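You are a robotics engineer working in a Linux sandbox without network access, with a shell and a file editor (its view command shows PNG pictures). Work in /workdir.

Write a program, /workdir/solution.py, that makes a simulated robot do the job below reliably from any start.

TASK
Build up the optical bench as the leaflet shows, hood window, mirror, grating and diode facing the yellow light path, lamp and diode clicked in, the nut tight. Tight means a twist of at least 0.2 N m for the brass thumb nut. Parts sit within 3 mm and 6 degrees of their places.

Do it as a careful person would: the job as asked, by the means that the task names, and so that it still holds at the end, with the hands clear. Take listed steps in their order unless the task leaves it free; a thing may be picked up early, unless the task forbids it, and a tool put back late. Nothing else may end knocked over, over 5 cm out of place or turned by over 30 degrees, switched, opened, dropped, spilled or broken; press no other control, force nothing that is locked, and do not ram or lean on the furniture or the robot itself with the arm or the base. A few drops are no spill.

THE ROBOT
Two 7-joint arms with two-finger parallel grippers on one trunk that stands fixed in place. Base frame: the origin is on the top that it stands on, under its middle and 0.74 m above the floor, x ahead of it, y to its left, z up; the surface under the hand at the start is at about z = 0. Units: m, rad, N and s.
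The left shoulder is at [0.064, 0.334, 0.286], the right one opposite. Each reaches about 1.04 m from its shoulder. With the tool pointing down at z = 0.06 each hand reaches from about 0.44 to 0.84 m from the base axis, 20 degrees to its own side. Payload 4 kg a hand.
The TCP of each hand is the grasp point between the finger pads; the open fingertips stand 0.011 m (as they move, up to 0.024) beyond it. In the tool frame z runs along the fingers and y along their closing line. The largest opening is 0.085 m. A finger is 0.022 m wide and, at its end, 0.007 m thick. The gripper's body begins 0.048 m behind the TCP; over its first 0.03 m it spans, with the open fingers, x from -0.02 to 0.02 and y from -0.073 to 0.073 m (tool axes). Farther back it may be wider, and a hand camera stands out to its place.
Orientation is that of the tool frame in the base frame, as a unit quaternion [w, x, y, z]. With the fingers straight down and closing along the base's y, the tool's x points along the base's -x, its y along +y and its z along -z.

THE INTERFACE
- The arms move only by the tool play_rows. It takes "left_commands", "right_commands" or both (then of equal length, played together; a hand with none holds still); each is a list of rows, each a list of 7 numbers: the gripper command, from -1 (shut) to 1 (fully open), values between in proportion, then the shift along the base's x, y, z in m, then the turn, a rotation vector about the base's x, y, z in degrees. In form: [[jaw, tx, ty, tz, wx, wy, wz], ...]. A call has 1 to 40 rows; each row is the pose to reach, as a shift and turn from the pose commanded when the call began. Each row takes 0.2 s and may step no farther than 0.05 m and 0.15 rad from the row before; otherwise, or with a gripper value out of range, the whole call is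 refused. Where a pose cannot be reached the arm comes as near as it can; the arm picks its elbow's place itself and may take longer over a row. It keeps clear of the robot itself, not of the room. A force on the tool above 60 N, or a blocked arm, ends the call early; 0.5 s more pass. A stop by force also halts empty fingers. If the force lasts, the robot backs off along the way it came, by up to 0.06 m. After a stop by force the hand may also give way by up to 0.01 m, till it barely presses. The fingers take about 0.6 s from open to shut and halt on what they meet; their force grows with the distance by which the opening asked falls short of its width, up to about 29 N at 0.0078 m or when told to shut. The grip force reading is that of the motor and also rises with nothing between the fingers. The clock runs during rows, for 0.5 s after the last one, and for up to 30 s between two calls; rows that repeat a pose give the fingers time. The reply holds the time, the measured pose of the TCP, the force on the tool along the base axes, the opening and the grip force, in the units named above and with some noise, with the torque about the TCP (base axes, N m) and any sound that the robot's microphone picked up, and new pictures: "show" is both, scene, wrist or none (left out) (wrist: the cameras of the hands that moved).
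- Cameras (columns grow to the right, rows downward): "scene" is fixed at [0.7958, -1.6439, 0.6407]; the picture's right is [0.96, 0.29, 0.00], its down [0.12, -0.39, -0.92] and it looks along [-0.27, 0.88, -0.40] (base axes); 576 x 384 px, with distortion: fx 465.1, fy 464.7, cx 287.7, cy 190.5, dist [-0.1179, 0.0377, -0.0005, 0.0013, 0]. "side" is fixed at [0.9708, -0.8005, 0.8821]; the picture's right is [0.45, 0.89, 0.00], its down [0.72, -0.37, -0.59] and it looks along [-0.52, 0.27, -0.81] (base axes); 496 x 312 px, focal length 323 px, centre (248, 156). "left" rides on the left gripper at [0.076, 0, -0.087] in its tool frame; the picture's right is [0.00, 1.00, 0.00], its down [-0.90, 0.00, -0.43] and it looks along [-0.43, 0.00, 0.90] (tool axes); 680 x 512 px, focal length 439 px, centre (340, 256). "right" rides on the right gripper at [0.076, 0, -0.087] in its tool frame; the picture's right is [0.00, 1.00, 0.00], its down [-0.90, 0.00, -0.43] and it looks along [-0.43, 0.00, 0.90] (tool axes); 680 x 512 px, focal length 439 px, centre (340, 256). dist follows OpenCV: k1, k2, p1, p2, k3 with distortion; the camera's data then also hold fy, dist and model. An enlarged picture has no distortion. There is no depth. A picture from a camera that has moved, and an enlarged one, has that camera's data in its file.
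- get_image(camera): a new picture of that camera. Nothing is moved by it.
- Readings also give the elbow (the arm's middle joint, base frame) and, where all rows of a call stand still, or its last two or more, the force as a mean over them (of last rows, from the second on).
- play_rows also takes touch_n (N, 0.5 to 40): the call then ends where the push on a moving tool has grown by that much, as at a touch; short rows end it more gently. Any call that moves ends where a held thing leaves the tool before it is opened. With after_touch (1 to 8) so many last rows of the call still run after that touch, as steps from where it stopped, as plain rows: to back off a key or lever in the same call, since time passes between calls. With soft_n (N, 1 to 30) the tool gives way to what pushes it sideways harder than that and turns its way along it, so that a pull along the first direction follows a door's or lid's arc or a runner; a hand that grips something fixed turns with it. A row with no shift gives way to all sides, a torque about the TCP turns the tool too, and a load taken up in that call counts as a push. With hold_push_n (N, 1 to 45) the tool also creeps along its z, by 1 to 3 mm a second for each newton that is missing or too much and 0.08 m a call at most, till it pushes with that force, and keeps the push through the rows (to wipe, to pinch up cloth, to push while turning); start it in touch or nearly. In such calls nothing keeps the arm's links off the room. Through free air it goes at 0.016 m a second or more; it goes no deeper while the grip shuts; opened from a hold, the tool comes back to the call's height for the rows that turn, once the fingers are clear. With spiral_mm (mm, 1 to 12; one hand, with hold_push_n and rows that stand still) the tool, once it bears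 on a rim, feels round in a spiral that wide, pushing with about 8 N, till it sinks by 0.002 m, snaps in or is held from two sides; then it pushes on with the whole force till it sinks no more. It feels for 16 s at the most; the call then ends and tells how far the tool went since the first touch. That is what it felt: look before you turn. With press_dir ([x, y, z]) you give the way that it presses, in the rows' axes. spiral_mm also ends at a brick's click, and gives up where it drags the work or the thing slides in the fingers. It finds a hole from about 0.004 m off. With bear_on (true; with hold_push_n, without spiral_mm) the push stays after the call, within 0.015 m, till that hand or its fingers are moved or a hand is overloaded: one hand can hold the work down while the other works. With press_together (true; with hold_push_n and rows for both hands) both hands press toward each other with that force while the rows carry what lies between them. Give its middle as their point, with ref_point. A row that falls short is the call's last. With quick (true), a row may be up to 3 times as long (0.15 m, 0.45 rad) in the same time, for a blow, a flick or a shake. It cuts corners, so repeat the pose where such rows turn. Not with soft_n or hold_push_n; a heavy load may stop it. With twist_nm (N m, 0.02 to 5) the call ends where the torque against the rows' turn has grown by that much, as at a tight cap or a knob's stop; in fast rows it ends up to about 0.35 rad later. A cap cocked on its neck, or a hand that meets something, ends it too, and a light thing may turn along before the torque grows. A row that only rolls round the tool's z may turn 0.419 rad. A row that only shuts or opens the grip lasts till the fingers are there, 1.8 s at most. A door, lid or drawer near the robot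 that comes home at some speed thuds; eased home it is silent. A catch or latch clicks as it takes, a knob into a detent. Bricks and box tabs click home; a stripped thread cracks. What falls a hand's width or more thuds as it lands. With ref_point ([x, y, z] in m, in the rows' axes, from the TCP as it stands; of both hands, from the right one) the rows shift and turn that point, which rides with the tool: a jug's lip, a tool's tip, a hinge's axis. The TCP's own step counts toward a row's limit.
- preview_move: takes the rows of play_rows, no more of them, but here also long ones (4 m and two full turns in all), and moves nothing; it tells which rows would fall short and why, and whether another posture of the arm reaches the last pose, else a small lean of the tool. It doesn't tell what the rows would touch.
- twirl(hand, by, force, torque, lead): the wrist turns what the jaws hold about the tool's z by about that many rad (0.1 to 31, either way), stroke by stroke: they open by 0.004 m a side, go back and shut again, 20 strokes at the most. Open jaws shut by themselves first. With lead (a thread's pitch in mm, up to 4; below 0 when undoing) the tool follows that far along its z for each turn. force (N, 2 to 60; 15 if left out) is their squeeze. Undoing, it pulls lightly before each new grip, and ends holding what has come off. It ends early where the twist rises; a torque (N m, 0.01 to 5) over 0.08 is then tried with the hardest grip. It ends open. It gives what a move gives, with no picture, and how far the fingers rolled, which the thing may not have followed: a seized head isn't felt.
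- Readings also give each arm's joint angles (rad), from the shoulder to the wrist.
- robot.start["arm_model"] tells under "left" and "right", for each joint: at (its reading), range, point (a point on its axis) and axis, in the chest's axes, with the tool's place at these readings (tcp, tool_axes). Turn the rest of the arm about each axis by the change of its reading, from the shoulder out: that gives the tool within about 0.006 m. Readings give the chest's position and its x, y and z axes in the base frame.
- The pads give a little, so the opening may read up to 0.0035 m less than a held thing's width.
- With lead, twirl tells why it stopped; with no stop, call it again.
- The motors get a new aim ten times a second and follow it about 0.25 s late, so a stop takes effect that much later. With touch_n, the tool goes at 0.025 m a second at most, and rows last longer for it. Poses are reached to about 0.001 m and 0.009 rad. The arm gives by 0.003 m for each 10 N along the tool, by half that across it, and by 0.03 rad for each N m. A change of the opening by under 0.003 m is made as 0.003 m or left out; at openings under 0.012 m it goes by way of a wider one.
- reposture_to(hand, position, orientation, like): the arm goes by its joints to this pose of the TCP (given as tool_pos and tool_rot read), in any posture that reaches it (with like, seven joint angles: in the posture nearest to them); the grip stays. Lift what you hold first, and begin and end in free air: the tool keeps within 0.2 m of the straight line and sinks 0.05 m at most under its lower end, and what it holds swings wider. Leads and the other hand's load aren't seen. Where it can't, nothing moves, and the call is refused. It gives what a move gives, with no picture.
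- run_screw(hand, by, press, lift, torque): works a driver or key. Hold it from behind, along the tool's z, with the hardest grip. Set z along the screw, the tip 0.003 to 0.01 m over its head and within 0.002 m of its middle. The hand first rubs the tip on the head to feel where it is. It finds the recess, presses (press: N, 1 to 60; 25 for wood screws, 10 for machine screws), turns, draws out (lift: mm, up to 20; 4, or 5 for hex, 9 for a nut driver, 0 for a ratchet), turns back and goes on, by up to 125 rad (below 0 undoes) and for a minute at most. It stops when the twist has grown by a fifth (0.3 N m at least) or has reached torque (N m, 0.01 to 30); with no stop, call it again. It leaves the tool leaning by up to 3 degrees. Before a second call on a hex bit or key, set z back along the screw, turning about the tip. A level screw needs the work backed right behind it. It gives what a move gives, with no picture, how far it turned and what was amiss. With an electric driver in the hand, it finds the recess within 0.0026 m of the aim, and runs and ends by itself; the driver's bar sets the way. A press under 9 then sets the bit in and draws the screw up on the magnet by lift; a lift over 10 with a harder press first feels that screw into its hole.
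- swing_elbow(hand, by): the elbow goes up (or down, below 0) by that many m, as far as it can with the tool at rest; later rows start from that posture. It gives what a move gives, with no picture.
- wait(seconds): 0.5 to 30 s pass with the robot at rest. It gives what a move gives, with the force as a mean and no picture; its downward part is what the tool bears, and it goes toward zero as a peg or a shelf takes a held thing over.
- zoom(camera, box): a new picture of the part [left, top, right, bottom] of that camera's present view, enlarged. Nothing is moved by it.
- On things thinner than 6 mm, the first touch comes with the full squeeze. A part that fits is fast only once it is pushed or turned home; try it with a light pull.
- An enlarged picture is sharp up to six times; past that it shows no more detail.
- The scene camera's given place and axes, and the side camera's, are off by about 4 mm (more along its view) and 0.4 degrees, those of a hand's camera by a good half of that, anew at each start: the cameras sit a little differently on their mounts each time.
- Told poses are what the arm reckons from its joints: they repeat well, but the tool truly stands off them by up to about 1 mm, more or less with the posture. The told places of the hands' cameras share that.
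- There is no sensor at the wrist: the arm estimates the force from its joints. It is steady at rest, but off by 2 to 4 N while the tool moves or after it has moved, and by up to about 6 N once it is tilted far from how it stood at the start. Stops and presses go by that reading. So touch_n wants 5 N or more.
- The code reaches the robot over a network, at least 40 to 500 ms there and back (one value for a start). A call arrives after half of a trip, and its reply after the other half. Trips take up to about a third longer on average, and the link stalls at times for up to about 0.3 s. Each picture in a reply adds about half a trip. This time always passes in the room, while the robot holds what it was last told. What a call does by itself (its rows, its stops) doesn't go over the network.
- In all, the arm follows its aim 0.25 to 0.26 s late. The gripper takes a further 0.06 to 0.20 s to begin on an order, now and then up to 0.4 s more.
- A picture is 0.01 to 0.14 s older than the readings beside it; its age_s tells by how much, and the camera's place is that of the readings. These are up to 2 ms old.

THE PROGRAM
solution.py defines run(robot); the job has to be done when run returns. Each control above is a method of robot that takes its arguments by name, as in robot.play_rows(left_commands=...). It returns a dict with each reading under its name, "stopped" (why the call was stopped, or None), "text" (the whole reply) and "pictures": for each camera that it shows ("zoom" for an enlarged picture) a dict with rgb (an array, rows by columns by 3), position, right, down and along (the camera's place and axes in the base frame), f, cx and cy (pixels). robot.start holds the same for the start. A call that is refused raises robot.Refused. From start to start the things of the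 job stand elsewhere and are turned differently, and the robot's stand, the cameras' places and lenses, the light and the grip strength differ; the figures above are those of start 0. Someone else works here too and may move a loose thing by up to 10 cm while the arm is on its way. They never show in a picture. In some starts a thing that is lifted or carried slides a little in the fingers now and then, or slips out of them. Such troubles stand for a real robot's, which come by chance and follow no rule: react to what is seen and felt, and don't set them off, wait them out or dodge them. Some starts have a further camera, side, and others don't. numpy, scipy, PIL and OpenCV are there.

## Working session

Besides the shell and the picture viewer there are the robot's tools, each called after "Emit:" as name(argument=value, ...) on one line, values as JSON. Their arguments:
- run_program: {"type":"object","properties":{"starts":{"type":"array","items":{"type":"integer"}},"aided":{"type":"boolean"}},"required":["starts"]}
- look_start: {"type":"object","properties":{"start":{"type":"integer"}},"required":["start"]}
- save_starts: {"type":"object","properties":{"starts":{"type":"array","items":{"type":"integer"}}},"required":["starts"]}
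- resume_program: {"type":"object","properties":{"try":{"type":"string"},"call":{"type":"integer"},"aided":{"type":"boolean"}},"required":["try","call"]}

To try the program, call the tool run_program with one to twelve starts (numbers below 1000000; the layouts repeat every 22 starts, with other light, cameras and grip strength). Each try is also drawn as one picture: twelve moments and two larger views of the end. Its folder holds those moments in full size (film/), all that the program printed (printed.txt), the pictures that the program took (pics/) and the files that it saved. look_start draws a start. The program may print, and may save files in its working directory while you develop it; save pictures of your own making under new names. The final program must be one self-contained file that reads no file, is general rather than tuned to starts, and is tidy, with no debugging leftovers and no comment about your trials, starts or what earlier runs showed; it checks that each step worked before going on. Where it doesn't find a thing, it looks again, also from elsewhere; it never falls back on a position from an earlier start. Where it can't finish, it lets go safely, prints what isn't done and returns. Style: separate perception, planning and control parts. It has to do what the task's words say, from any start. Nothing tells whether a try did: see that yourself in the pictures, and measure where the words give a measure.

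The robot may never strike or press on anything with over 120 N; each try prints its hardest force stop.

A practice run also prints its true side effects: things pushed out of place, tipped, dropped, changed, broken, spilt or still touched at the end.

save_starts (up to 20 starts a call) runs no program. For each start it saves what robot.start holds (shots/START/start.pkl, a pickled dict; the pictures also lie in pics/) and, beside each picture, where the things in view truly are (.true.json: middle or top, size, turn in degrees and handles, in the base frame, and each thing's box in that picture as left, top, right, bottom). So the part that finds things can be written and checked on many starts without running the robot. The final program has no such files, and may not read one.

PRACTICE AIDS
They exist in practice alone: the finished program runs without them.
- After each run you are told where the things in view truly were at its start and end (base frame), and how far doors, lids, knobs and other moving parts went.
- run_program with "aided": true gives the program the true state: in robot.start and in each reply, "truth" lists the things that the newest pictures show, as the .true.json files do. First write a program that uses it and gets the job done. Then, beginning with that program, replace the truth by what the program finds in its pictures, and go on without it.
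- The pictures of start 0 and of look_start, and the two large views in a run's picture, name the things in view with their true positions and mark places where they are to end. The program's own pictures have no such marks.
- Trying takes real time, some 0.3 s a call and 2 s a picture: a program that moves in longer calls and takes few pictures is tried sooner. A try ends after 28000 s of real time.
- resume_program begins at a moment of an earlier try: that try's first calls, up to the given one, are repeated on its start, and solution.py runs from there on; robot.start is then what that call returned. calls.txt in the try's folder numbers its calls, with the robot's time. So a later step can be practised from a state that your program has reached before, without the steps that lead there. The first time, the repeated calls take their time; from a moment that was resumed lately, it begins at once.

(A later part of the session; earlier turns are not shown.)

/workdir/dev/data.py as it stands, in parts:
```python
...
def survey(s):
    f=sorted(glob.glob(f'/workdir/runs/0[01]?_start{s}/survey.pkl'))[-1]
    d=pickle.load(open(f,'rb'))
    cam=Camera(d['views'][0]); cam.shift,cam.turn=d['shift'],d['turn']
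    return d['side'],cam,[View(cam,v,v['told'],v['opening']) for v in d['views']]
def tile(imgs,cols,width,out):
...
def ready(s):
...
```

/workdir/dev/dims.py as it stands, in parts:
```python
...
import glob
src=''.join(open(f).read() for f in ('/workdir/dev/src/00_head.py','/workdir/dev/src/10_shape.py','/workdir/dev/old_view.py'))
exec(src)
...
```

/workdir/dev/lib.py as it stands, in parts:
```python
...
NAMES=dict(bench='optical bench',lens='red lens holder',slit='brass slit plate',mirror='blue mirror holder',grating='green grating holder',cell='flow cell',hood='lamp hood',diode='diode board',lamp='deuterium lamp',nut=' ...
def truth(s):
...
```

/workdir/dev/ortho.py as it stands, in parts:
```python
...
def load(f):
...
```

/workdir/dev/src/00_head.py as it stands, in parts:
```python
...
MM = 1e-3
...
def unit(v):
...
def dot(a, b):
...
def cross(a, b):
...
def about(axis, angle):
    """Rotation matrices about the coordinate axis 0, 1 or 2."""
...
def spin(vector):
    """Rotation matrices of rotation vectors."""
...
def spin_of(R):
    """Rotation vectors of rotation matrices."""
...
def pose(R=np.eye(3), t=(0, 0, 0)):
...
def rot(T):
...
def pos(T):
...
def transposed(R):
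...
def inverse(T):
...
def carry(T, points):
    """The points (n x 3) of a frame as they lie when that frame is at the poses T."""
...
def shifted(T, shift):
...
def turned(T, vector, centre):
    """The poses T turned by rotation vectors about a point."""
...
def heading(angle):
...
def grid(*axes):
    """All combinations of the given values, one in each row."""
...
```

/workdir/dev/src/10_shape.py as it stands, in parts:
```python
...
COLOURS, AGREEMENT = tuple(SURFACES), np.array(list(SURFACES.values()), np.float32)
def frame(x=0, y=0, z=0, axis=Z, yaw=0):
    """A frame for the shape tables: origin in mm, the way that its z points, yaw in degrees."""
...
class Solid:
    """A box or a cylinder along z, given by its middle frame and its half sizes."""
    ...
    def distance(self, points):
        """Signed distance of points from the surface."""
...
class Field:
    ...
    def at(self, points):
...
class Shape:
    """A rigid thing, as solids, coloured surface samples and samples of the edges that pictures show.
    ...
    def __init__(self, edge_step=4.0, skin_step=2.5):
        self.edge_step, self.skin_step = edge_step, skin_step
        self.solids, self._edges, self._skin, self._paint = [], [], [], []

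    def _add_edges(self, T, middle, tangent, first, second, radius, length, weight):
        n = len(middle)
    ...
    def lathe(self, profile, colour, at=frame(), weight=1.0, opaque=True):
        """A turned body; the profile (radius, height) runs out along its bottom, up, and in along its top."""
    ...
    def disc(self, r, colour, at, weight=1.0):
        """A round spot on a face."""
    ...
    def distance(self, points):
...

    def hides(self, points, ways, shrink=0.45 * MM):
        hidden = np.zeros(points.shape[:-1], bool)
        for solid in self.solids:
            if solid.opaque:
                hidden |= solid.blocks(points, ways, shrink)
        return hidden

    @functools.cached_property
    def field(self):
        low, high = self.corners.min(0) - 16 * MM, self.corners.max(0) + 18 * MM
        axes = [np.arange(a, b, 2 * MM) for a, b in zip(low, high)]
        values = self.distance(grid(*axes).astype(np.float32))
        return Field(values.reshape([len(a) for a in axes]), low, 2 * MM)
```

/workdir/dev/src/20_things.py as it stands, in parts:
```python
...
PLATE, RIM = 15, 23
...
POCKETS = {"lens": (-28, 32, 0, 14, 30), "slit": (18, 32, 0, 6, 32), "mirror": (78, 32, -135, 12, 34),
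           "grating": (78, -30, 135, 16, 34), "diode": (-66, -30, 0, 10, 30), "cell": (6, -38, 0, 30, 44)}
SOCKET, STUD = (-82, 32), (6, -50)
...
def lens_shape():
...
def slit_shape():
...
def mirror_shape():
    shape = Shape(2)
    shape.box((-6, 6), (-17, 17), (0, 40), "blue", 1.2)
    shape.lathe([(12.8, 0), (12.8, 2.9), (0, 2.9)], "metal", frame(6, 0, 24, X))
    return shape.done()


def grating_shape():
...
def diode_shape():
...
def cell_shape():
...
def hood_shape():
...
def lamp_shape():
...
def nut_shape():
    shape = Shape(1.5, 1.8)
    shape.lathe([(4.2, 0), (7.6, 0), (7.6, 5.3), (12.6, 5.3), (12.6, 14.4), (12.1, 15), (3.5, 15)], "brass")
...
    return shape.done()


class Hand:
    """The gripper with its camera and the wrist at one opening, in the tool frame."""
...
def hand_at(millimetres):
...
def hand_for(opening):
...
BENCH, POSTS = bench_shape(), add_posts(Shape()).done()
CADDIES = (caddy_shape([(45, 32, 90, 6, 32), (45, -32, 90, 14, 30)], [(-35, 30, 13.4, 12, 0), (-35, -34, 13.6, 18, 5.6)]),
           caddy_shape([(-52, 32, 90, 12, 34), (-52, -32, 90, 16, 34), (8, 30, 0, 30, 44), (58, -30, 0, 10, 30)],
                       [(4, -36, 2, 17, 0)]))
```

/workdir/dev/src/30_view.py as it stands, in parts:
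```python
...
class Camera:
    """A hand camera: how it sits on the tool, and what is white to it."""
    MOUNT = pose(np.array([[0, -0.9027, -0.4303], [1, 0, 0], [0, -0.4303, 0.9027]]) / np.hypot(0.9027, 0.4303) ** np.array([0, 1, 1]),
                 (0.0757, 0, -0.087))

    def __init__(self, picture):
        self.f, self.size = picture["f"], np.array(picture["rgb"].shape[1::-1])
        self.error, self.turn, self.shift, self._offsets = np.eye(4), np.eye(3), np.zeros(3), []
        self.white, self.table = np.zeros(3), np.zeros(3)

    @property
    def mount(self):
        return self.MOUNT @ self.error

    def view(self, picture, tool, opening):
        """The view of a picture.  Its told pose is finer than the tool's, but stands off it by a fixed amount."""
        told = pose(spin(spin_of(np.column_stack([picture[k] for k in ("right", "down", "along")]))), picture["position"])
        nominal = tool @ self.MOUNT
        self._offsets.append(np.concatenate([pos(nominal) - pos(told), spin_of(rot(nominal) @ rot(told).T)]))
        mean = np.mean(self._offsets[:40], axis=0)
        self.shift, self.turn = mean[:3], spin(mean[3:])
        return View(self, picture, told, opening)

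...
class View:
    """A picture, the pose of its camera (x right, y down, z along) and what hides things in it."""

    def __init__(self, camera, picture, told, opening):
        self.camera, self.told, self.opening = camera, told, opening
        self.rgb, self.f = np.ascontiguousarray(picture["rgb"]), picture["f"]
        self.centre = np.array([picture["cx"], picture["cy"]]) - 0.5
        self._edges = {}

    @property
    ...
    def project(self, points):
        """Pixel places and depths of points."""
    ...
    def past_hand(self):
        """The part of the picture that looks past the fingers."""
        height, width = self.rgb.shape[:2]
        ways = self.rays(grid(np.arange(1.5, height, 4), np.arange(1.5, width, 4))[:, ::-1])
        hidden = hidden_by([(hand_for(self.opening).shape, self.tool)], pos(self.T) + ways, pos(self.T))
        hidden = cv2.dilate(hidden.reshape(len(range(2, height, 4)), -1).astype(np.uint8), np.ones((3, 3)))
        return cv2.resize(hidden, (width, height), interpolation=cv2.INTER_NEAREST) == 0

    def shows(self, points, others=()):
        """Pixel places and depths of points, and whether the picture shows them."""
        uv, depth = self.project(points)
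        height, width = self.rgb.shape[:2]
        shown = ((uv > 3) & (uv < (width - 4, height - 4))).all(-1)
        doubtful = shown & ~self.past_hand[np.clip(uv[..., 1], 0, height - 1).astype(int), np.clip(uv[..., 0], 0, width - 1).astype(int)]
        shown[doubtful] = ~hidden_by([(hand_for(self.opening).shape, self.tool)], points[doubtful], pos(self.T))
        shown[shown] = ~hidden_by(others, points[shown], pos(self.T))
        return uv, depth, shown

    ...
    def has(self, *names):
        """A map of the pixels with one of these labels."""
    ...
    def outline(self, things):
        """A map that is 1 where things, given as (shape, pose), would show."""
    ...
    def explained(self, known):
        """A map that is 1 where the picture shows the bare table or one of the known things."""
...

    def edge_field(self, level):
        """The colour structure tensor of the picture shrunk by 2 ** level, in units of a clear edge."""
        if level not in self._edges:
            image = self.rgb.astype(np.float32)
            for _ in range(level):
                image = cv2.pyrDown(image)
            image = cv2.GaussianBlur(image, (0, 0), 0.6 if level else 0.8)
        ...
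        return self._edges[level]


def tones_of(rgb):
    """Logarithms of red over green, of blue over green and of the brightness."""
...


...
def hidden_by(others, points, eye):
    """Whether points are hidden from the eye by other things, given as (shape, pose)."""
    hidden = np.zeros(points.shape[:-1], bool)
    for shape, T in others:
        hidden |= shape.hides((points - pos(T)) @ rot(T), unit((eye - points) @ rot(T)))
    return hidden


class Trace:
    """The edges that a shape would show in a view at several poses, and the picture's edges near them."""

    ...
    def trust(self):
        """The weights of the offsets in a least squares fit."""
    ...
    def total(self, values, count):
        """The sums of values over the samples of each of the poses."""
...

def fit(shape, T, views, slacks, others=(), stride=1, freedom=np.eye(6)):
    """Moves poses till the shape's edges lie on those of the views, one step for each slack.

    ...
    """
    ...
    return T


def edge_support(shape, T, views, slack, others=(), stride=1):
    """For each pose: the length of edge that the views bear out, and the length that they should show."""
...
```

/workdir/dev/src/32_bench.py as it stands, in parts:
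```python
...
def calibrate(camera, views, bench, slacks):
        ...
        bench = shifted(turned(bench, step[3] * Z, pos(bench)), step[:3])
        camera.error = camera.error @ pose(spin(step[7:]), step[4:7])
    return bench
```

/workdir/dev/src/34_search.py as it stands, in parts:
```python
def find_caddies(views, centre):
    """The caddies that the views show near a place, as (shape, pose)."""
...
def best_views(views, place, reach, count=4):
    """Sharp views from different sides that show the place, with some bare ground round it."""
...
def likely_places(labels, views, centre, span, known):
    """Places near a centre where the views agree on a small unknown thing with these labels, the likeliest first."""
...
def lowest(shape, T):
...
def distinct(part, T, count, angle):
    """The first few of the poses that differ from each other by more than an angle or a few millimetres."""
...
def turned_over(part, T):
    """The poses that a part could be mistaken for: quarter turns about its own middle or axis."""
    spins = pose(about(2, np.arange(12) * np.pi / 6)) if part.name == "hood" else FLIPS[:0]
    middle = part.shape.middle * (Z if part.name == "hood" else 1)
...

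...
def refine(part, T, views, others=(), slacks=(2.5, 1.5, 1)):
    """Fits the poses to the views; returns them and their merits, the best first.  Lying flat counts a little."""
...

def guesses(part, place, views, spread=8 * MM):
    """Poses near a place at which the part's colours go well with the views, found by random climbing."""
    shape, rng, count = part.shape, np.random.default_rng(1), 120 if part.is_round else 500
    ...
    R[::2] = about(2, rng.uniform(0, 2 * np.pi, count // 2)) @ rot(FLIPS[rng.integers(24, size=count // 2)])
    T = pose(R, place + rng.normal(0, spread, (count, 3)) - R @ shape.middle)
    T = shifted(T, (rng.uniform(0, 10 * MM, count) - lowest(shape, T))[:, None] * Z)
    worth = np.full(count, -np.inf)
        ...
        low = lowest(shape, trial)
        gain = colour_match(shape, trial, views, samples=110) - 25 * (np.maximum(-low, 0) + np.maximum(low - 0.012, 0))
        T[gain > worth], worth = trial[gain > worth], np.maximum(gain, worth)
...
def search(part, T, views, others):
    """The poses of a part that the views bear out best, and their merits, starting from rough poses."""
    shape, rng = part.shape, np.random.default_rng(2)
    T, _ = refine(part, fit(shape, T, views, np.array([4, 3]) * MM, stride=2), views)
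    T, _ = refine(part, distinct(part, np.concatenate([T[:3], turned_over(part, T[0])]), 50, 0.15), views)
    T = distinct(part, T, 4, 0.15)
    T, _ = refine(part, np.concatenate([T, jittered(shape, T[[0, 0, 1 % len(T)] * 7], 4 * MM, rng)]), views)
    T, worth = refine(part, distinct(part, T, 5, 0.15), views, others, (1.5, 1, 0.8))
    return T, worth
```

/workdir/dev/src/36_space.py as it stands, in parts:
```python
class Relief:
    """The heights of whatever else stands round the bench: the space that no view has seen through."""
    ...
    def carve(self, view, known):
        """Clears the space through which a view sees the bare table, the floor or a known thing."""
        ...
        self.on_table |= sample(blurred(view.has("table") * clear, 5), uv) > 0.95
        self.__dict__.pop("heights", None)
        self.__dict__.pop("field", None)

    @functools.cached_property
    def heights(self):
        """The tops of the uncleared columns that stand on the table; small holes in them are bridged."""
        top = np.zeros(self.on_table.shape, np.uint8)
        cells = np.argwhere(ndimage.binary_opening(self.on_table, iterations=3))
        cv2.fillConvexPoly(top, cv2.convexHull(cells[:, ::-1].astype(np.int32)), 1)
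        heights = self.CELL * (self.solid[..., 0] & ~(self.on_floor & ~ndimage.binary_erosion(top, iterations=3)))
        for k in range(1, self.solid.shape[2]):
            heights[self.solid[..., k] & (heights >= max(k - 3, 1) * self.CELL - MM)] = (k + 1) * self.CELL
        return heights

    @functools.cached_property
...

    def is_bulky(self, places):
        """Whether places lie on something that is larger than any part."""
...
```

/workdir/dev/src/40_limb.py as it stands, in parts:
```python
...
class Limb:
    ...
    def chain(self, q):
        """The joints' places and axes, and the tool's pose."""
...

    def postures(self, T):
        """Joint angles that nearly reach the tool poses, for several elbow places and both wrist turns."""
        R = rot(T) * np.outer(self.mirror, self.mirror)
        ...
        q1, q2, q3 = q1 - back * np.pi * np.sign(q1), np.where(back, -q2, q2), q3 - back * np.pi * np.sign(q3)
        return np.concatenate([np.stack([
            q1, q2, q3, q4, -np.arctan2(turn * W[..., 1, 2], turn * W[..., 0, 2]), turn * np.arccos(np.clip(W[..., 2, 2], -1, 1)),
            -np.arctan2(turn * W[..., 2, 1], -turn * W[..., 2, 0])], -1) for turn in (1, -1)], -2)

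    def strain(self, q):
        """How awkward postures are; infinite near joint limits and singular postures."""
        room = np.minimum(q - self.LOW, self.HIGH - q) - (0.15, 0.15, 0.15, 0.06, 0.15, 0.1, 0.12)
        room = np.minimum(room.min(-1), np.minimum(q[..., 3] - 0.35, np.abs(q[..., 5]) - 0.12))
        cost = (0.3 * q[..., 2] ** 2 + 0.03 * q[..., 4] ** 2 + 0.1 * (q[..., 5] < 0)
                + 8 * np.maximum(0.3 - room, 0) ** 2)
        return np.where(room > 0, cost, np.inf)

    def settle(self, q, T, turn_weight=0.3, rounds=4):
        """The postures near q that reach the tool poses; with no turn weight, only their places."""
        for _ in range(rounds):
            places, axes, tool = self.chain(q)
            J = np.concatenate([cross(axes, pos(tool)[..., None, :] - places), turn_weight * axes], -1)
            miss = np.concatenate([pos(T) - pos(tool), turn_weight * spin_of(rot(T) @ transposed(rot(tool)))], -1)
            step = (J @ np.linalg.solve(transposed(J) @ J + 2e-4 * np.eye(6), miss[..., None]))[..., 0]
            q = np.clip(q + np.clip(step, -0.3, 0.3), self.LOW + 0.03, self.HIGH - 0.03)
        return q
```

```bash
cd /workdir && python3 - <<'E'
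p='/workdir/dev/src/20_things.py'; s=open(p).read()
s=s.replace('''    shape.lathe([(12.8, 0), (12.8, 2.9), (0, 2.9)], "metal", frame(6, 0, 24, X))
''','''    shape.lathe([(12.8, 0), (12.8, 2.9), (0, 2.9)], "metal", frame(6, 0, 24, X))
    shape.disc(12.8, "glass", frame(8.9, 0, 24, X), weight=0)
''')
s=s.replace('''    shape.disc(3.2, "glass", frame(z=15), weight=0)
    shape.disc(3.2, "glass", frame(axis=-Z), weight=0)
''','')
open(p,'w').write(s)

p='/workdir/dev/src/30_view.py'; s=open(p).read()
s=s.replace('def view(self, picture, tool, opening):','def view(self, picture, tool, opening, links):').replace('return View(self, picture, told, opening)','return View(self, picture, told, [(hand_for(opening).shape, tool), (links, np.eye(4))])')
s=s.replace('''    def __init__(self, camera, picture, told, opening):
        self.camera, self.told, self.opening = camera, told, opening
''','''    def __init__(self, camera, picture, told, robot_parts):
        self.camera, self.told, self.robot_parts = camera, told, robot_parts
''')
s=s.replace('''        self._edges = {}
''','')
s=s.replace('''    @property
    def tool(self):
        return self.T @ inverse(self.camera.mount)

''','')
s=s.replace('hidden_by([(hand_for(self.opening).shape, self.tool)], pos(self.T) + ways, pos(self.T))','hidden_by(self.robot_parts, pos(self.T) + ways, pos(self.T))')
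s=s.replace('hidden_by([(hand_for(self.opening).shape, self.tool)], points[doubtful], pos(self.T))','hidden_by(self.robot_parts, points[doubtful], pos(self.T))')
s=s.replace('looks past the fingers.','looks past the fingers and the arm.')
a=s.index('    def edge_field(self, level):'); b=s.index('def tones_of')
s=s[:a]+'''    @functools.lru_cache(16)
    def edge_field(self, level):
        """The colour structure tensor of the picture shrunk by 2 ** level, in units of a clear edge."""
        image = self.rgb.astype(np.float32)
        for _ in range(level):
            image = cv2.pyrDown(image)
        image = cv2.GaussianBlur(image, (0, 0), 0.6 if level else 0.8)
        light = cv2.GaussianBlur(image.mean(2), (0, 0), 4) + 60
        gx, gy = (cv2.Scharr(image, cv2.CV_32F, *way) / 32 for way in ((1, 0), (0, 1)))
        field = np.dstack([dot(gx, gx), dot(gx, gy), dot(gy, gy)]) / light[..., None] ** 2
        clear = max(0.03, 4 * np.sqrt(np.percentile(field[::3, ::3, 0] + field[::3, ::3, 2], 35)))
        return (field / clear ** 2).astype(np.float32)


'''+s[b:]
s=s.replace('''    for shape, T in others:
        hidden |= shape.hides((points - pos(T)) @ rot(T), unit((eye - points) @ rot(T)))
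    return hidden''','''    for shape, T in others:
        local, ways = (points - pos(T)) @ rot(T), unit((eye - points) @ rot(T))
        aside = cross(shape.middle - local, ways)
        near = ~hidden & (dot(aside, aside) < shape.reach ** 2)
        if near.any():
            hidden[near] = shape.hides(local[near], ways[near])
    return hidden''')
a=s.index('def fit(shape'); b=s.index('def edge_support')
s=s[:a]+'''def fit(shape, T, views, slacks, others=(), stride=1, freedom=np.eye(6), prior=None):
    """Moves poses till the shape's edges lie on those of the views, one step for each slack.

    Motions are shifts and turns about the shape's middle.  The columns of freedom are the allowed ones;
    a prior is an expected pose and the information matrix of the motion away from it.
    """
    for slack in slacks:
        centre = carry(T, shape.middle[None])[:, 0]
        H = np.tile(np.diag([1, 1, 1] + [shape.reach ** 2] * 3) * 0.3 / slack ** 2, (len(T), 1, 1))
        pull = np.zeros((len(T), 6))
        for view in views:
            trace = Trace(shape, T, view, slack, others, stride)
            J = np.hstack([trace.push, cross(trace.points - centre[trace.owner], trace.push)])
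            weighted = trace.trust()[:, None] * J
            H += trace.total((weighted[:, :, None] * J[:, None]).reshape(-1, 36), len(T)).reshape(-1, 6, 6)
            pull += trace.total(weighted * trace.offset[:, None], len(T))
        if prior:
            expected, information = prior
            H += information
            pull += np.hstack([carry(expected, shape.middle[None]) - centre, spin_of(rot(expected) @ transposed(rot(T)))]) @ information
        step = np.linalg.solve(freedom.T @ H @ freedom, (pull @ freedom)[..., None])[..., 0] @ freedom.T
        T = shifted(turned(T, step[:, 3:], centre), step[:, :3])
    return T


'''+s[b:]
open(p,'w').write(s)

p='/workdir/dev/src/10_shape.py'; s=open(p).read()
s=s.replace('''        self.solids, self._edges, self._skin, self._paint = [], [], [], []
''','''        self.solids, self._edges, self._skin, self._paint = [], [], [], []
        self.middle, self.reach = np.zeros(3), np.inf
''')
open(p,'w').write(s)

p='/workdir/dev/src/32_bench.py'; s=open(p).read()
s=s.replace('''spin(step[7:]), step[4:7])
    return bench''','''spin(step[7:]), step[4:7])
    for view in views:
        vars(view).pop("past_hand", None)
    return bench''')
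open(p,'w').write(s)

p='/workdir/dev/src/40_limb.py'; s=open(p).read()
s=s.replace('''    def postures(self, T):''','''    def links(self, q):
        """The column, the upper arm and the forearm, as a shape that hides things."""
        shoulder, elbow, wrist = self.chain(q)[0][[0, 3, 5]]
        shape = Shape()
        for a, b in ((shoulder * (1, 1, 0), shoulder + 0.04 * Z), (shoulder, elbow), (elbow, wrist)):
            shape.solids.append(Solid(frame(*(a + b) / 2 / MM, unit(b - a)), (0.056, 0.056, np.linalg.norm(b - a) / 2), True))
        return shape

    def postures(self, T):''')
s=s.replace('for several elbow places and both wrist turns.','for several places of the elbow.')
a=s.index('        return np.concatenate([np.stack([\n'); b=s.index('    def strain')
s=s[:a]+'''        return np.stack([q1, q2, q3, q4, -np.arctan2(W[..., 1, 2], W[..., 0, 2]), np.arccos(np.clip(W[..., 2, 2], -1, 1)),
                         -np.arctan2(W[..., 2, 1], -W[..., 2, 0])], -1)

'''+s[b:]
a=s.index('    def strain')
s=s[:a]+'''    def strain(self, q):
        """How awkward postures are; infinite near joint limits and singular postures."""
        room = np.minimum(q - self.LOW, self.HIGH - q) - (0.15, 0.15, 0.2, 0.05, 0.2, 0.08, 0.15)
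        room = np.minimum(room.min(-1), np.minimum(q[..., 3] - 0.35, q[..., 5] - 0.2))
        return np.where(room > 0, 8 * np.maximum(0.25 - room, 0) ** 2, np.inf)

    def track(self, q, T):
        """The postures with which the arm would follow rows of tool poses (rows along the first axis), and its misses."""
        path, misses = [], []
        for goal in T:
            for _ in range(3):
                places, axes, tool = self.chain(q)
                J = np.concatenate([cross(axes, pos(tool)[..., None, :] - places), 0.3 * axes], -1)
                miss = np.concatenate([pos(goal) - pos(tool), 0.15 * cross(transposed(rot(tool)), transposed(rot(goal))).sum(-2)], -1)
                step = (J @ np.linalg.solve(transposed(J) @ J + 2e-4 * np.eye(6), miss[..., None]))[..., 0]
                q = np.clip(q + np.clip(step, -0.3, 0.3), self.LOW + 0.03, self.HIGH - 0.03)
            path.append(q)
            misses.append(np.linalg.norm(miss, axis=-1))
        return np.array(path), np.array(misses)
'''
open(p,'w').write(s)

p='/workdir/dev/src/34_search.py'; s=open(p).read()
s=s.replace('''def guesses(part, place, views, spread=8 * MM):
    """Poses near a place at which the part's colours go well with the views, found by random climbing."""''','''def guesses(part, place, views, level):
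    """Poses near a place, on ground of about this level, whose colours go with the views, found by random climbing."""''')
s=s.replace('place + rng.normal(0, spread, (count, 3))','place + rng.normal(0, 8 * MM, (count, 3))').replace('(rng.uniform(0, 10 * MM, count) - lowest(shape, T))','(level + rng.uniform(0, 10 * MM, count) - lowest(shape, T))').replace('np.maximum(low - 0.012, 0))','np.maximum(low - level - 0.012, 0))')
s=s.replace('''    T, _ = refine(part, fit(shape, T, views, np.array([4, 3]) * MM, stride=2), views)
''','''    T, worth = refine(part, fit(shape, T, views, np.array([4, 3]) * MM, stride=2), views)
    if worth[0] < 0.45 * part.enough:
        return T, worth
''')
s=s.replace('''    T, worth = refine(part, distinct(part, T, 5, 0.15), views, others, (1.5, 1, 0.8))
    return T, worth
''','''    return refine(part, distinct(part, T, 5, 0.15), views, others, (1.5, 1, 0.8))


def overflow(part, T, views, known):
    """The share of a thin band round the part's outline that has its labels too, and is no known thing."""
    shares = []
    for view in views:
        scale = MM * view.f / view.project(pos(T))[1]
        away = cv2.distanceTransform(np.uint8(1 - view.outline([(part.shape, T)])), cv2.DIST_L2, 3) / scale
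        band = (away > 3) & (away < 8) & view.past_hand
        shares.append((view.has(*part.labels) & (view.explained(known) == 0))[band].sum() / (band.sum() + 1))
    return np.median(shares)
''')
open(p,'w').write(s)

p='/workdir/dev/src/36_space.py'; s=open(p).read()
s=s.replace('''            heights[self.solid[..., k] & (heights >= max(k - 3, 1) * self.CELL - MM)] = (k + 1) * self.CELL
        return heights
''','''            heights[self.solid[..., k] & (heights >= max(k - 3, 1) * self.CELL - MM)] = (k + 1) * self.CELL
        return heights * (ndimage.binary_opening(heights > 0, np.ones((3, 3))) | (heights > 0.035))
''')
s=s.replace('''        self.__dict__.pop("heights", None)
        self.__dict__.pop("field", None)
''','''        for stale in ("table", "heights", "field", "walls"):
            vars(self).pop(stale, None)

    @functools.cached_property
    def table(self):
        """How far each cell lies inside the outline of the table top."""
        top = np.zeros(self.on_table.shape, np.uint8)
        cells = np.argwhere(ndimage.binary_opening(self.on_table, iterations=3))
        if len(cells):
            cv2.fillConvexPoly(top, cv2.convexHull(cells[:, ::-1].astype(np.int32)), 1)
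        return self.CELL * ndimage.distance_transform_edt(top)
''')
a=s.index('        top = np.zeros(self.on_table.shape, np.uint8)\n        cells = np.argwhere(ndimage.binary_opening(self.on_table, iterations=3))\n        cv2'); b=s.index('        for k in range(1, self.solid')
s=s[:a]+'''        heights = self.CELL * (self.solid[..., 0] & ~(self.on_floor & (self.table < 0.03)))
'''+s[b:]
a=s.index('    def is_bulky')
s=s[:a]+'''    @functools.cached_property
    def walls(self):
        """How far each cell lies from the distant unseen ground, on which something of any height may stand."""
        offsets = grid(*self.axes[:2]) - self.origin[:2] - self.SPAN
        far = (np.hypot(*offsets.T) > 0.56) & (np.hypot(*grid(*self.axes[:2]).T) > 0.6)
        unseen = ndimage.binary_opening(self.heights > self.TOP - MM, iterations=5, border_value=1)
        return self.CELL * ndimage.distance_transform_edt(~(far.reshape(unseen.shape) & unseen))

    @property
    def bulky(self):
        """The cells under things that are larger than any part."""
        bulky = ndimage.binary_opening(self.heights > 0, np.ones((3, 3)), 4)
        return ndimage.binary_dilation(bulky, np.ones((3, 3)), 3, self.heights > 0)

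    def under(self, places, cells):
        """The values of a map of the cells under places."""
        index = np.clip((places[..., :2] - self.origin[:2]) / self.CELL + 0.5, 0, len(cells) - 1).astype(int)
        return cells[index[..., 0], index[..., 1]]
'''
open(p,'w').write(s)
E
cat > dev/src/22_parts.py <<'E'


class Part:
    """A part of the job.

    labels:  the labels of the pixels that give it away
    enough:  the merit from which a fit of its shape counts
    seat:    its pose in the bench's frame
    entry:   how far above the seat it first meets the bench or another part, in mm
    twins:   how many turns about its z leave it the same
    axes:    the lines along which the fingers may close on it
    """

    def __init__(self, name, shape, labels, enough, seat, entry, twins=1, axes=(X, Y, Z)):
        self.name, self.shape, self.labels, self.enough = name, shape, labels, enough
        self.seat, self.entry, self.axes = seat, entry * MM, axes
        self.twins = pose(about(2, np.arange(twins) * 2 * np.pi / twins))
        self.is_round = twins > 2


def pocket_seat(name):
    x, y, yaw = POCKETS[name][:3]
    return frame(x, y, PLATE, yaw=yaw)


METAL = ("grey", "dark", "copper", "floor")
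# In the order of the leaflet's steps.
PARTS = LAMP, HOOD, LENS, SLIT, MIRROR, GRATING, DIODE, CELL, NUT = (
    Part("lamp", lamp_shape(), METAL, 0.24, frame(*SOCKET, PLATE + 0.6), 10, 24, [Y]),
    Part("hood", hood_shape(), METAL, 0.35, frame(*SOCKET, PLATE), 56, 1, heading(np.radians(np.arange(0, 180, 15)))),
    Part("lens", lens_shape(), ("red",), 0.5, pocket_seat("lens"), 8, 2),
    Part("slit", slit_shape(), ("brass",), 0.45, pocket_seat("slit"), 8, 2),
    Part("mirror", mirror_shape(), ("blue",), 0.5, pocket_seat("mirror"), 8),
    Part("grating", grating_shape(), ("green",), 0.55, pocket_seat("grating"), 8),
    Part("diode", diode_shape(), ("green",), 0.55, pocket_seat("diode"), 8),
    Part("cell", cell_shape(), METAL, 0.38, pocket_seat("cell"), 47),
    Part("nut", nut_shape(), ("brass",), 0.42, frame(*STUD, 49), 13, 24, [Y, Z]))
E
sed -i 's/part.name == "hood"/part is HOOD/g' dev/src/34_search.py
cat > dev/src/38_scene.py <<'E'


class Scene:
    """What is known of the things on the table."""

    def __init__(self, centre):
        self.bench, self.caddies, self.relief = None, [], Relief(centre)
        self.poses, self.sightings = {}, {}

    def things(self, but=None):
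        """The known things as (shape, pose)."""
        bench = [] if self.bench is None else [(BENCH, self.bench)]
        return bench + self.caddies + [(part.shape, T) for part, T in self.poses.items() if part is not but]

    def forget(self, part):
        self.poses.pop(part, None)
        self.sightings.pop(part, None)

    def is_over_bench(self, place):
        return (np.abs(carry(inverse(self.bench), place[None])[0, :2]) < (0.115, 0.068)).all()

    def find(self, part, views, centre, span):
        """Looks for a part in the views, within a span of the centre; tells whether it is found."""
        known, best = self.things(but=part), part.enough
        places = likely_places(part.labels, views, centre, span, known)
        places = places[np.argsort(np.arange(len(places)) + 8 * self.relief.under(places, self.relief.bulky))]
        for place in places[:16]:
            chosen = best_views(views, place, 0.04)
            if len(chosen) < 2:
                continue
            T, worth = search(part, guesses(part, place, chosen, PLATE * MM * self.is_over_bench(place)), chosen, known)
            credit = worth[0] - overflow(part, T[0], chosen, known) if worth[0] > best else 0
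            if credit > best:
                best, self.poses[part], self.sightings[part] = credit, T[0], chosen
            if best > 1.4 * part.enough:
                break
        return best > part.enough

    def gaps(self, centres, radii, but=None):
        """How far balls stand off the table and off all that stands on it."""
        shape, centres = centres.shape[:-1], centres.reshape(-1, 3)
        radii = np.broadcast_to(radii, shape).ravel()
        gaps = np.minimum(centres[:, 2], self.relief.under(centres, self.relief.walls))
        near = np.flatnonzero(centres[:, 2] < Relief.TOP + 0.1)
        gaps[near] = np.minimum(gaps[near], self.relief.field.at(centres[near]))
        low = np.flatnonzero(centres[:, 2] - radii < 0.12)
        for thing, T in self.things(but):
            offsets = centres[low] - carry(T, thing.middle[None])
            near = low[dot(offsets, offsets) < (thing.reach + radii[low] + 0.03) ** 2]
            gaps[near] = np.minimum(gaps[near], thing.field.at((centres[near] - pos(T)) @ rot(T)))
        return (gaps - radii).reshape(shape)
E
cat > dev/src/42_grasp.py <<'E'


DOWN = np.diag([-1.0, 1.0, -1.0])
SPARE = 9 * MM


def tilt_of(T):
    """How far tools lean from pointing straight down."""
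    return np.arccos(np.clip(-T[..., 2, 2], -1, 1))


def drawn_back(T, distance):
    """The tool poses drawn back along their fingers."""
    return shifted(T, -np.asarray(distance)[..., None] * rot(T)[..., 2])


def hand_balls(T, openings):
    """Balls that cover the hand at the tool poses and openings: centres, and radii with a margin."""
    sizes, index = np.unique(np.broadcast_to(np.round(np.minimum(openings, Hand.WIDEST) / MM), T.shape[:-2]), return_inverse=True)
    hands = [hand_at(size) for size in sizes] or [hand_at(0)]
    centres = np.array([hand.centres for hand in hands])[index.reshape(T.shape[:-2])]
    return carry(T, centres), hands[0].radii + np.where(hands[0].radii < 6 * MM, 0.5 * MM, 2 * MM)


def mass_centre(shape):
    cells = grid(*[np.arange(a + MM, b, 1.9 * MM) for a, b in zip(shape.corners.min(0), shape.corners.max(0))])
    return cells[shape.distance(cells) < 0].mean(0)


def pad_contacts(shape, R, tips):
    """Where pads with the axes R and their tips at these places (x, z) close on a shape.

    Gives the places of the two faces along y, the middle of the contact and how poor the hold is.
    """
    local, facing = shape.points @ R, shape.normals @ R[:, 1]
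    flat = local[:, ::2]
    beyond = np.maximum(np.abs(flat[:, 0] - tips[:, :1]) - Hand.PAD_HALF, flat[:, 1] - tips[:, 1:])
    delicate = np.isin(shape.colours, [COLOURS.index("glass"), COLOURS.index("rainbow")])
    faces, middles, poor = [], [], 0
    for side in (1, -1):
        face = np.where(beyond < 2 * MM, side * local[:, 1], -1).max(1)
        touch = shape.areas * ((beyond < -1.2 * MM) & (tips[:, 1:] - flat[:, 1] < Hand.PAD_LENGTH - 3 * MM)
                               & (side * facing > 0.95) & (side * local[:, 1] > face[:, None] - 0.4 * MM))
        area = touch.sum(1) + 1e-12
        middle = touch @ flat / area[:, None]
        spread = np.sqrt(np.maximum(touch @ dot(flat, flat) / area - dot(middle, middle), 1e-9))
        poor = poor + np.where((area > 11 * MM * MM) & (spread > 1.7 * MM),
                               1.3 * MM / spread + 9 * MM * MM / area + 2.5 * (touch @ delicate > 0), np.inf)
        faces.append(side * face)
        middles.append(middle)
    return faces, np.mean(middles, 0), np.where(np.linalg.norm(middles[0] - middles[1], axis=1) < 3.5 * MM, poor, np.inf)


class Grasps:
    """The ways to hold a part, and to stand it on the table.

    T, width, cost:  the tool's poses in the part's frame, the widths between the pads, how poor the holds are
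    rests:           the poses in which the part stands on the plane z = 0, over the origin
    """

    def __init__(self, part):
        shape, found = part.shape, []
        centre = mass_centre(shape)
        across = np.arange(-2, 3) * (7 * MM if len(part.axes) > 3 else 5 * MM)
        for axis, angle in itertools.product(part.axes, np.radians(np.arange(0, 360, 15))):
            way = spin(angle * axis) @ (X if axis[2] else Z)
            R = np.column_stack([cross(axis, way), axis, way])
            nearest = (shape.corners @ way).min()
            depths = np.arange(7, 44, 5 if len(part.axes) > 3 else 1.5 if part.is_round else 3) * MM
            tips = grid(centre @ R[:, 0] + across, nearest + depths)
            (right, left), middle, poor = pad_contacts(shape, R, tips)
            cost = poor + np.linalg.norm(middle - (centre @ R)[::2], axis=1) / 0.06 + np.abs(middle[:, 0] - tips[:, 0]) / 0.05
            for k in np.flatnonzero(np.isfinite(cost)):
                width = right[k] - left[k]
                place = R @ (tips[k, 0], (right[k] + left[k]) / 2, tips[k, 1] - hand_for(width).tip)
                found += [(pose(R * flip, place), width, cost[k]) for flip in ((1, 1, 1), (-1, -1, 1))]
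        T, width, cost = map(np.array, zip(*found))
        centres, radii = hand_balls(T, width + 4 * MM)
        free = (shape.field.at(centres) > radii).all(1)
        self.T, self.width, self.cost = T[free], width[free], cost[free]
        self.rests = self._rests(part, centre)

    @staticmethod
    def _rests(part, centre):
        corners, rests = part.shape.corners - centre, []
        lean = np.radians(5 if part.is_round else 8)
        ring = np.cos(lean) * Z + np.sin(lean) * heading(np.arange(16) * np.pi / 8)
        for down in ConvexHull(corners).equations[:, :3]:
            R = rot(frame(axis=-down)).T
            height = (corners @ down).max()
            is_steady = ((corners @ R.T @ -ring.T).max(0) > height * np.cos(lean) ** 0.05).all()
            if is_steady and all((rot(rest @ part.twins)[:, 2] @ R[2]).max() < 0.97 for rest in rests):
                rests.append(pose(R, height * Z - R @ centre))
        return np.array(rests)


@functools.lru_cache(2)
def grasps_of(part):
    return Grasps(part)
E
python3 - <<'E'
p='/workdir/dev/data.py'; s=open(p).read()
s=s.replace("[View(cam,v,v['told'],v['opening']) for v in d['views']]","[View(cam,v,v['told'],[(hand_for(v['opening']).shape,pose(cam.turn@rot(v['told']),pos(v['told'])+cam.shift)@inverse(Camera.MOUNT))]) for v in d['views']]")
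s+='''
def scene_of(s,again=False):
    side,cam,vs,B=ready(s); f=f'/workdir/dev/cal/scene{s}.pkl'
    sc=Scene(pos(B)); sc.bench=B
    if again or not os.path.exists(f):
        sc.caddies=find_caddies(vs,pos(B))
        for v in vs: sc.relief.carve(v,sc.things())
        for part in (LENS,MIRROR,GRATING,DIODE,SLIT,NUT,HOOD,CELL,LAMP): sc.find(part,vs,pos(B),.52)
        pickle.dump(([(CADDIES.index(a),T) for a,T in sc.caddies],{p.name:T for p,T in sc.poses.items()}),open(f,'wb'))
    cad,ps=pickle.load(open(f,'rb')); sc.caddies=[(CADDIES[a],T) for a,T in cad]; sc.poses={p:ps[p.name] for p in PARTS if p.name in ps}
    for v in vs: sc.relief.carve(v,sc.things())
    return side,cam,vs,sc
'''
open(p,'w').write(s)
E
cat > /tmp/t9.py <<'E'
exec(open('/workdir/dev/data.py').read())
for s in map(int,sys.argv[1:]):
    t=time.time(); side,cam,vs,sc=scene_of(s,True); tr=truth(s)
    print(s,'%.0fs'%(time.time()-t),[(p.name,round(1e3*np.linalg.norm(carry(sc.poses[p],p.shape.middle[None])[0]-tr[NAMES[p.name]]['centre']),1) if p in sc.poses else None) for p in PARTS if p not in sc.poses or np.linalg.norm(carry(sc.poses[p],p.shape.middle[None])[0]-tr[NAMES[p.name]]['centre'])>.0025],flush=True)
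E
export OMP_NUM_THREADS=1 OPENBLAS_NUM_THREADS=1; time (python3 /tmp/t9.py 0 1 2 3 4 5 6 7 8 > /tmp/o1 & python3 /tmp/t9.py 9 10 11 12 13 14 15 16 17 > /tmp/o2; wait); cat /tmp/o1 /tmp/o2
python3 -c "
exec(open('dev/data.py').read())
for p in PARTS:
    t=time.time(); g=Grasps(p); print(p.name,len(g.T),'%.1fs'%(time.time()-t),np.unique((g.width*1e3).round(),return_counts=True),np.percentile(g.cost,[0,10,50,90]),'rests',[(-r[2,:3]).round(2).tolist() for r in g.rests])
"
```

```text
0 16s []
1 11s []
2 15s []
3 12s []
4 12s []
5 21s []
6 12s []
7 10s []
8 10s []
9 11s []
10 11s []
11 15s []
12 23s []
13 12s []
14 10s []
15 25s []
16 11s []
17 10s []
lamp 3196 0.1s (array([22., 26.]), array([ 944, 2252])) [1.062 1.109 1.702 6.297] rests [[-0.99, -0.13, 0.07], [-0.0, -0.0, -1.0], [-0.0, -0.0, 1.0]]
hood 6714 0.5s (array([16., 40., 45., 46., 49., 50.]), array([   2, 1832, 4826,    4,   38,   12])) [0.644 0.764 1.132 2.022] rests [[0.52, -0.85, -0.07], [0.97, 0.15, 0.19], [0.52, 0.85, -0.07], [0.97, -0.13, 0.19], [-0.61, -0.79, -0.07], [0.13, -0.99, -0.07], [0.13, 0.99, -0.07], [-0.79, -0.61, -0.07], [-0.92, -0.38, -0.07], [-0.99, 0.13, -0.07], [-0.99, -0.13, -0.07], [-0.13, 0.99, -0.07], [-0.38, 0.92, -0.07], [-0.61, 0.79, -0.07], [-0.13, -0.99, -0.07], [-0.38, -0.92, -0.07], [-0.0, -0.0, -1.0], [-0.92, 0.38, -0.07], [-0.79, 0.61, -0.07], [-0.0, -0.0, 1.0]]
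lens 8754 0.2s (array([14., 30., 40.]), array([2944, 2868, 2942])) [0.301 0.468 0.796 5.547] rests [[-0.0, -0.0, -1.0], [-0.0, -1.0, -0.0], [1.0, -0.0, -0.0], [-0.0, -0.0, 1.0]]
slit 8538 0.2s (array([ 6., 32., 40.]), array([2948, 2748, 2842])) [0.265 0.451 0.724 1.364] rests [[-0.0, -0.0, -1.0], [-0.0, -1.0, -0.0], [1.0, -0.0, -0.0], [-0.0, -0.0, 1.0]]
mirror 6834 0.2s (array([12., 15., 34., 40.]), array([ 240,  804, 2860, 2930])) [0.313 0.467 0.711 2.895] rests [[-1.0, -0.0, -0.0], [-0.0, -0.0, -1.0], [-0.0, 1.0, -0.0], [-0.0, -1.0, -0.0], [-0.0, -0.0, 1.0], [1.0, 0.0, 0.0]]
grating 7510 0.2s (array([16., 19., 34., 40.]), array([  98, 1572, 2898, 2942])) [0.299 0.435 0.682 3.084] rests [[-1.0, -0.0, -0.0], [-0.0, -0.0, -1.0], [-0.0, 1.0, -0.0], [-0.0, -1.0, -0.0], [-0.0, -0.0, 1.0], [1.0, -0.0, -0.0]]
diode 5682 0.2s (array([ 2., 10., 30., 44.]), array([ 224,  404, 2616, 2438])) [0.415 0.642 0.946 1.659] rests [[0.97, -0.0, -0.22], [-0.0, -0.0, -1.0], [-0.99, -0.0, 0.11], [-0.0, 1.0, -0.0], [-0.0, -1.0, -0.0]]
cell 6936 0.2s (array([ 8., 21., 30., 34., 44., 53.]), array([  14,    4, 2890, 2844,  426,  758])) [0.267 0.407 0.649 1.32 ] rests [[-0.05, 0.92, -0.39], [-0.0, -1.0, -0.0], [1.0, -0.0, -0.0], [-0.0, -0.0, -1.0], [-1.0, -0.0, -0.0], [-0.0, -0.0, 1.0]]
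nut 10666 0.3s (array([15., 25.]), array([5568, 5098])) [0.461 0.593 1.095 1.939] rests [[-0.61, -0.79, -0.0], [0.44, -0.58, -0.68], [-0.0, -0.0, 1.0], [-0.0, -0.0, -1.0]]
real	2m7.864s
user	4m2.169s
sys	0m3.444s
```

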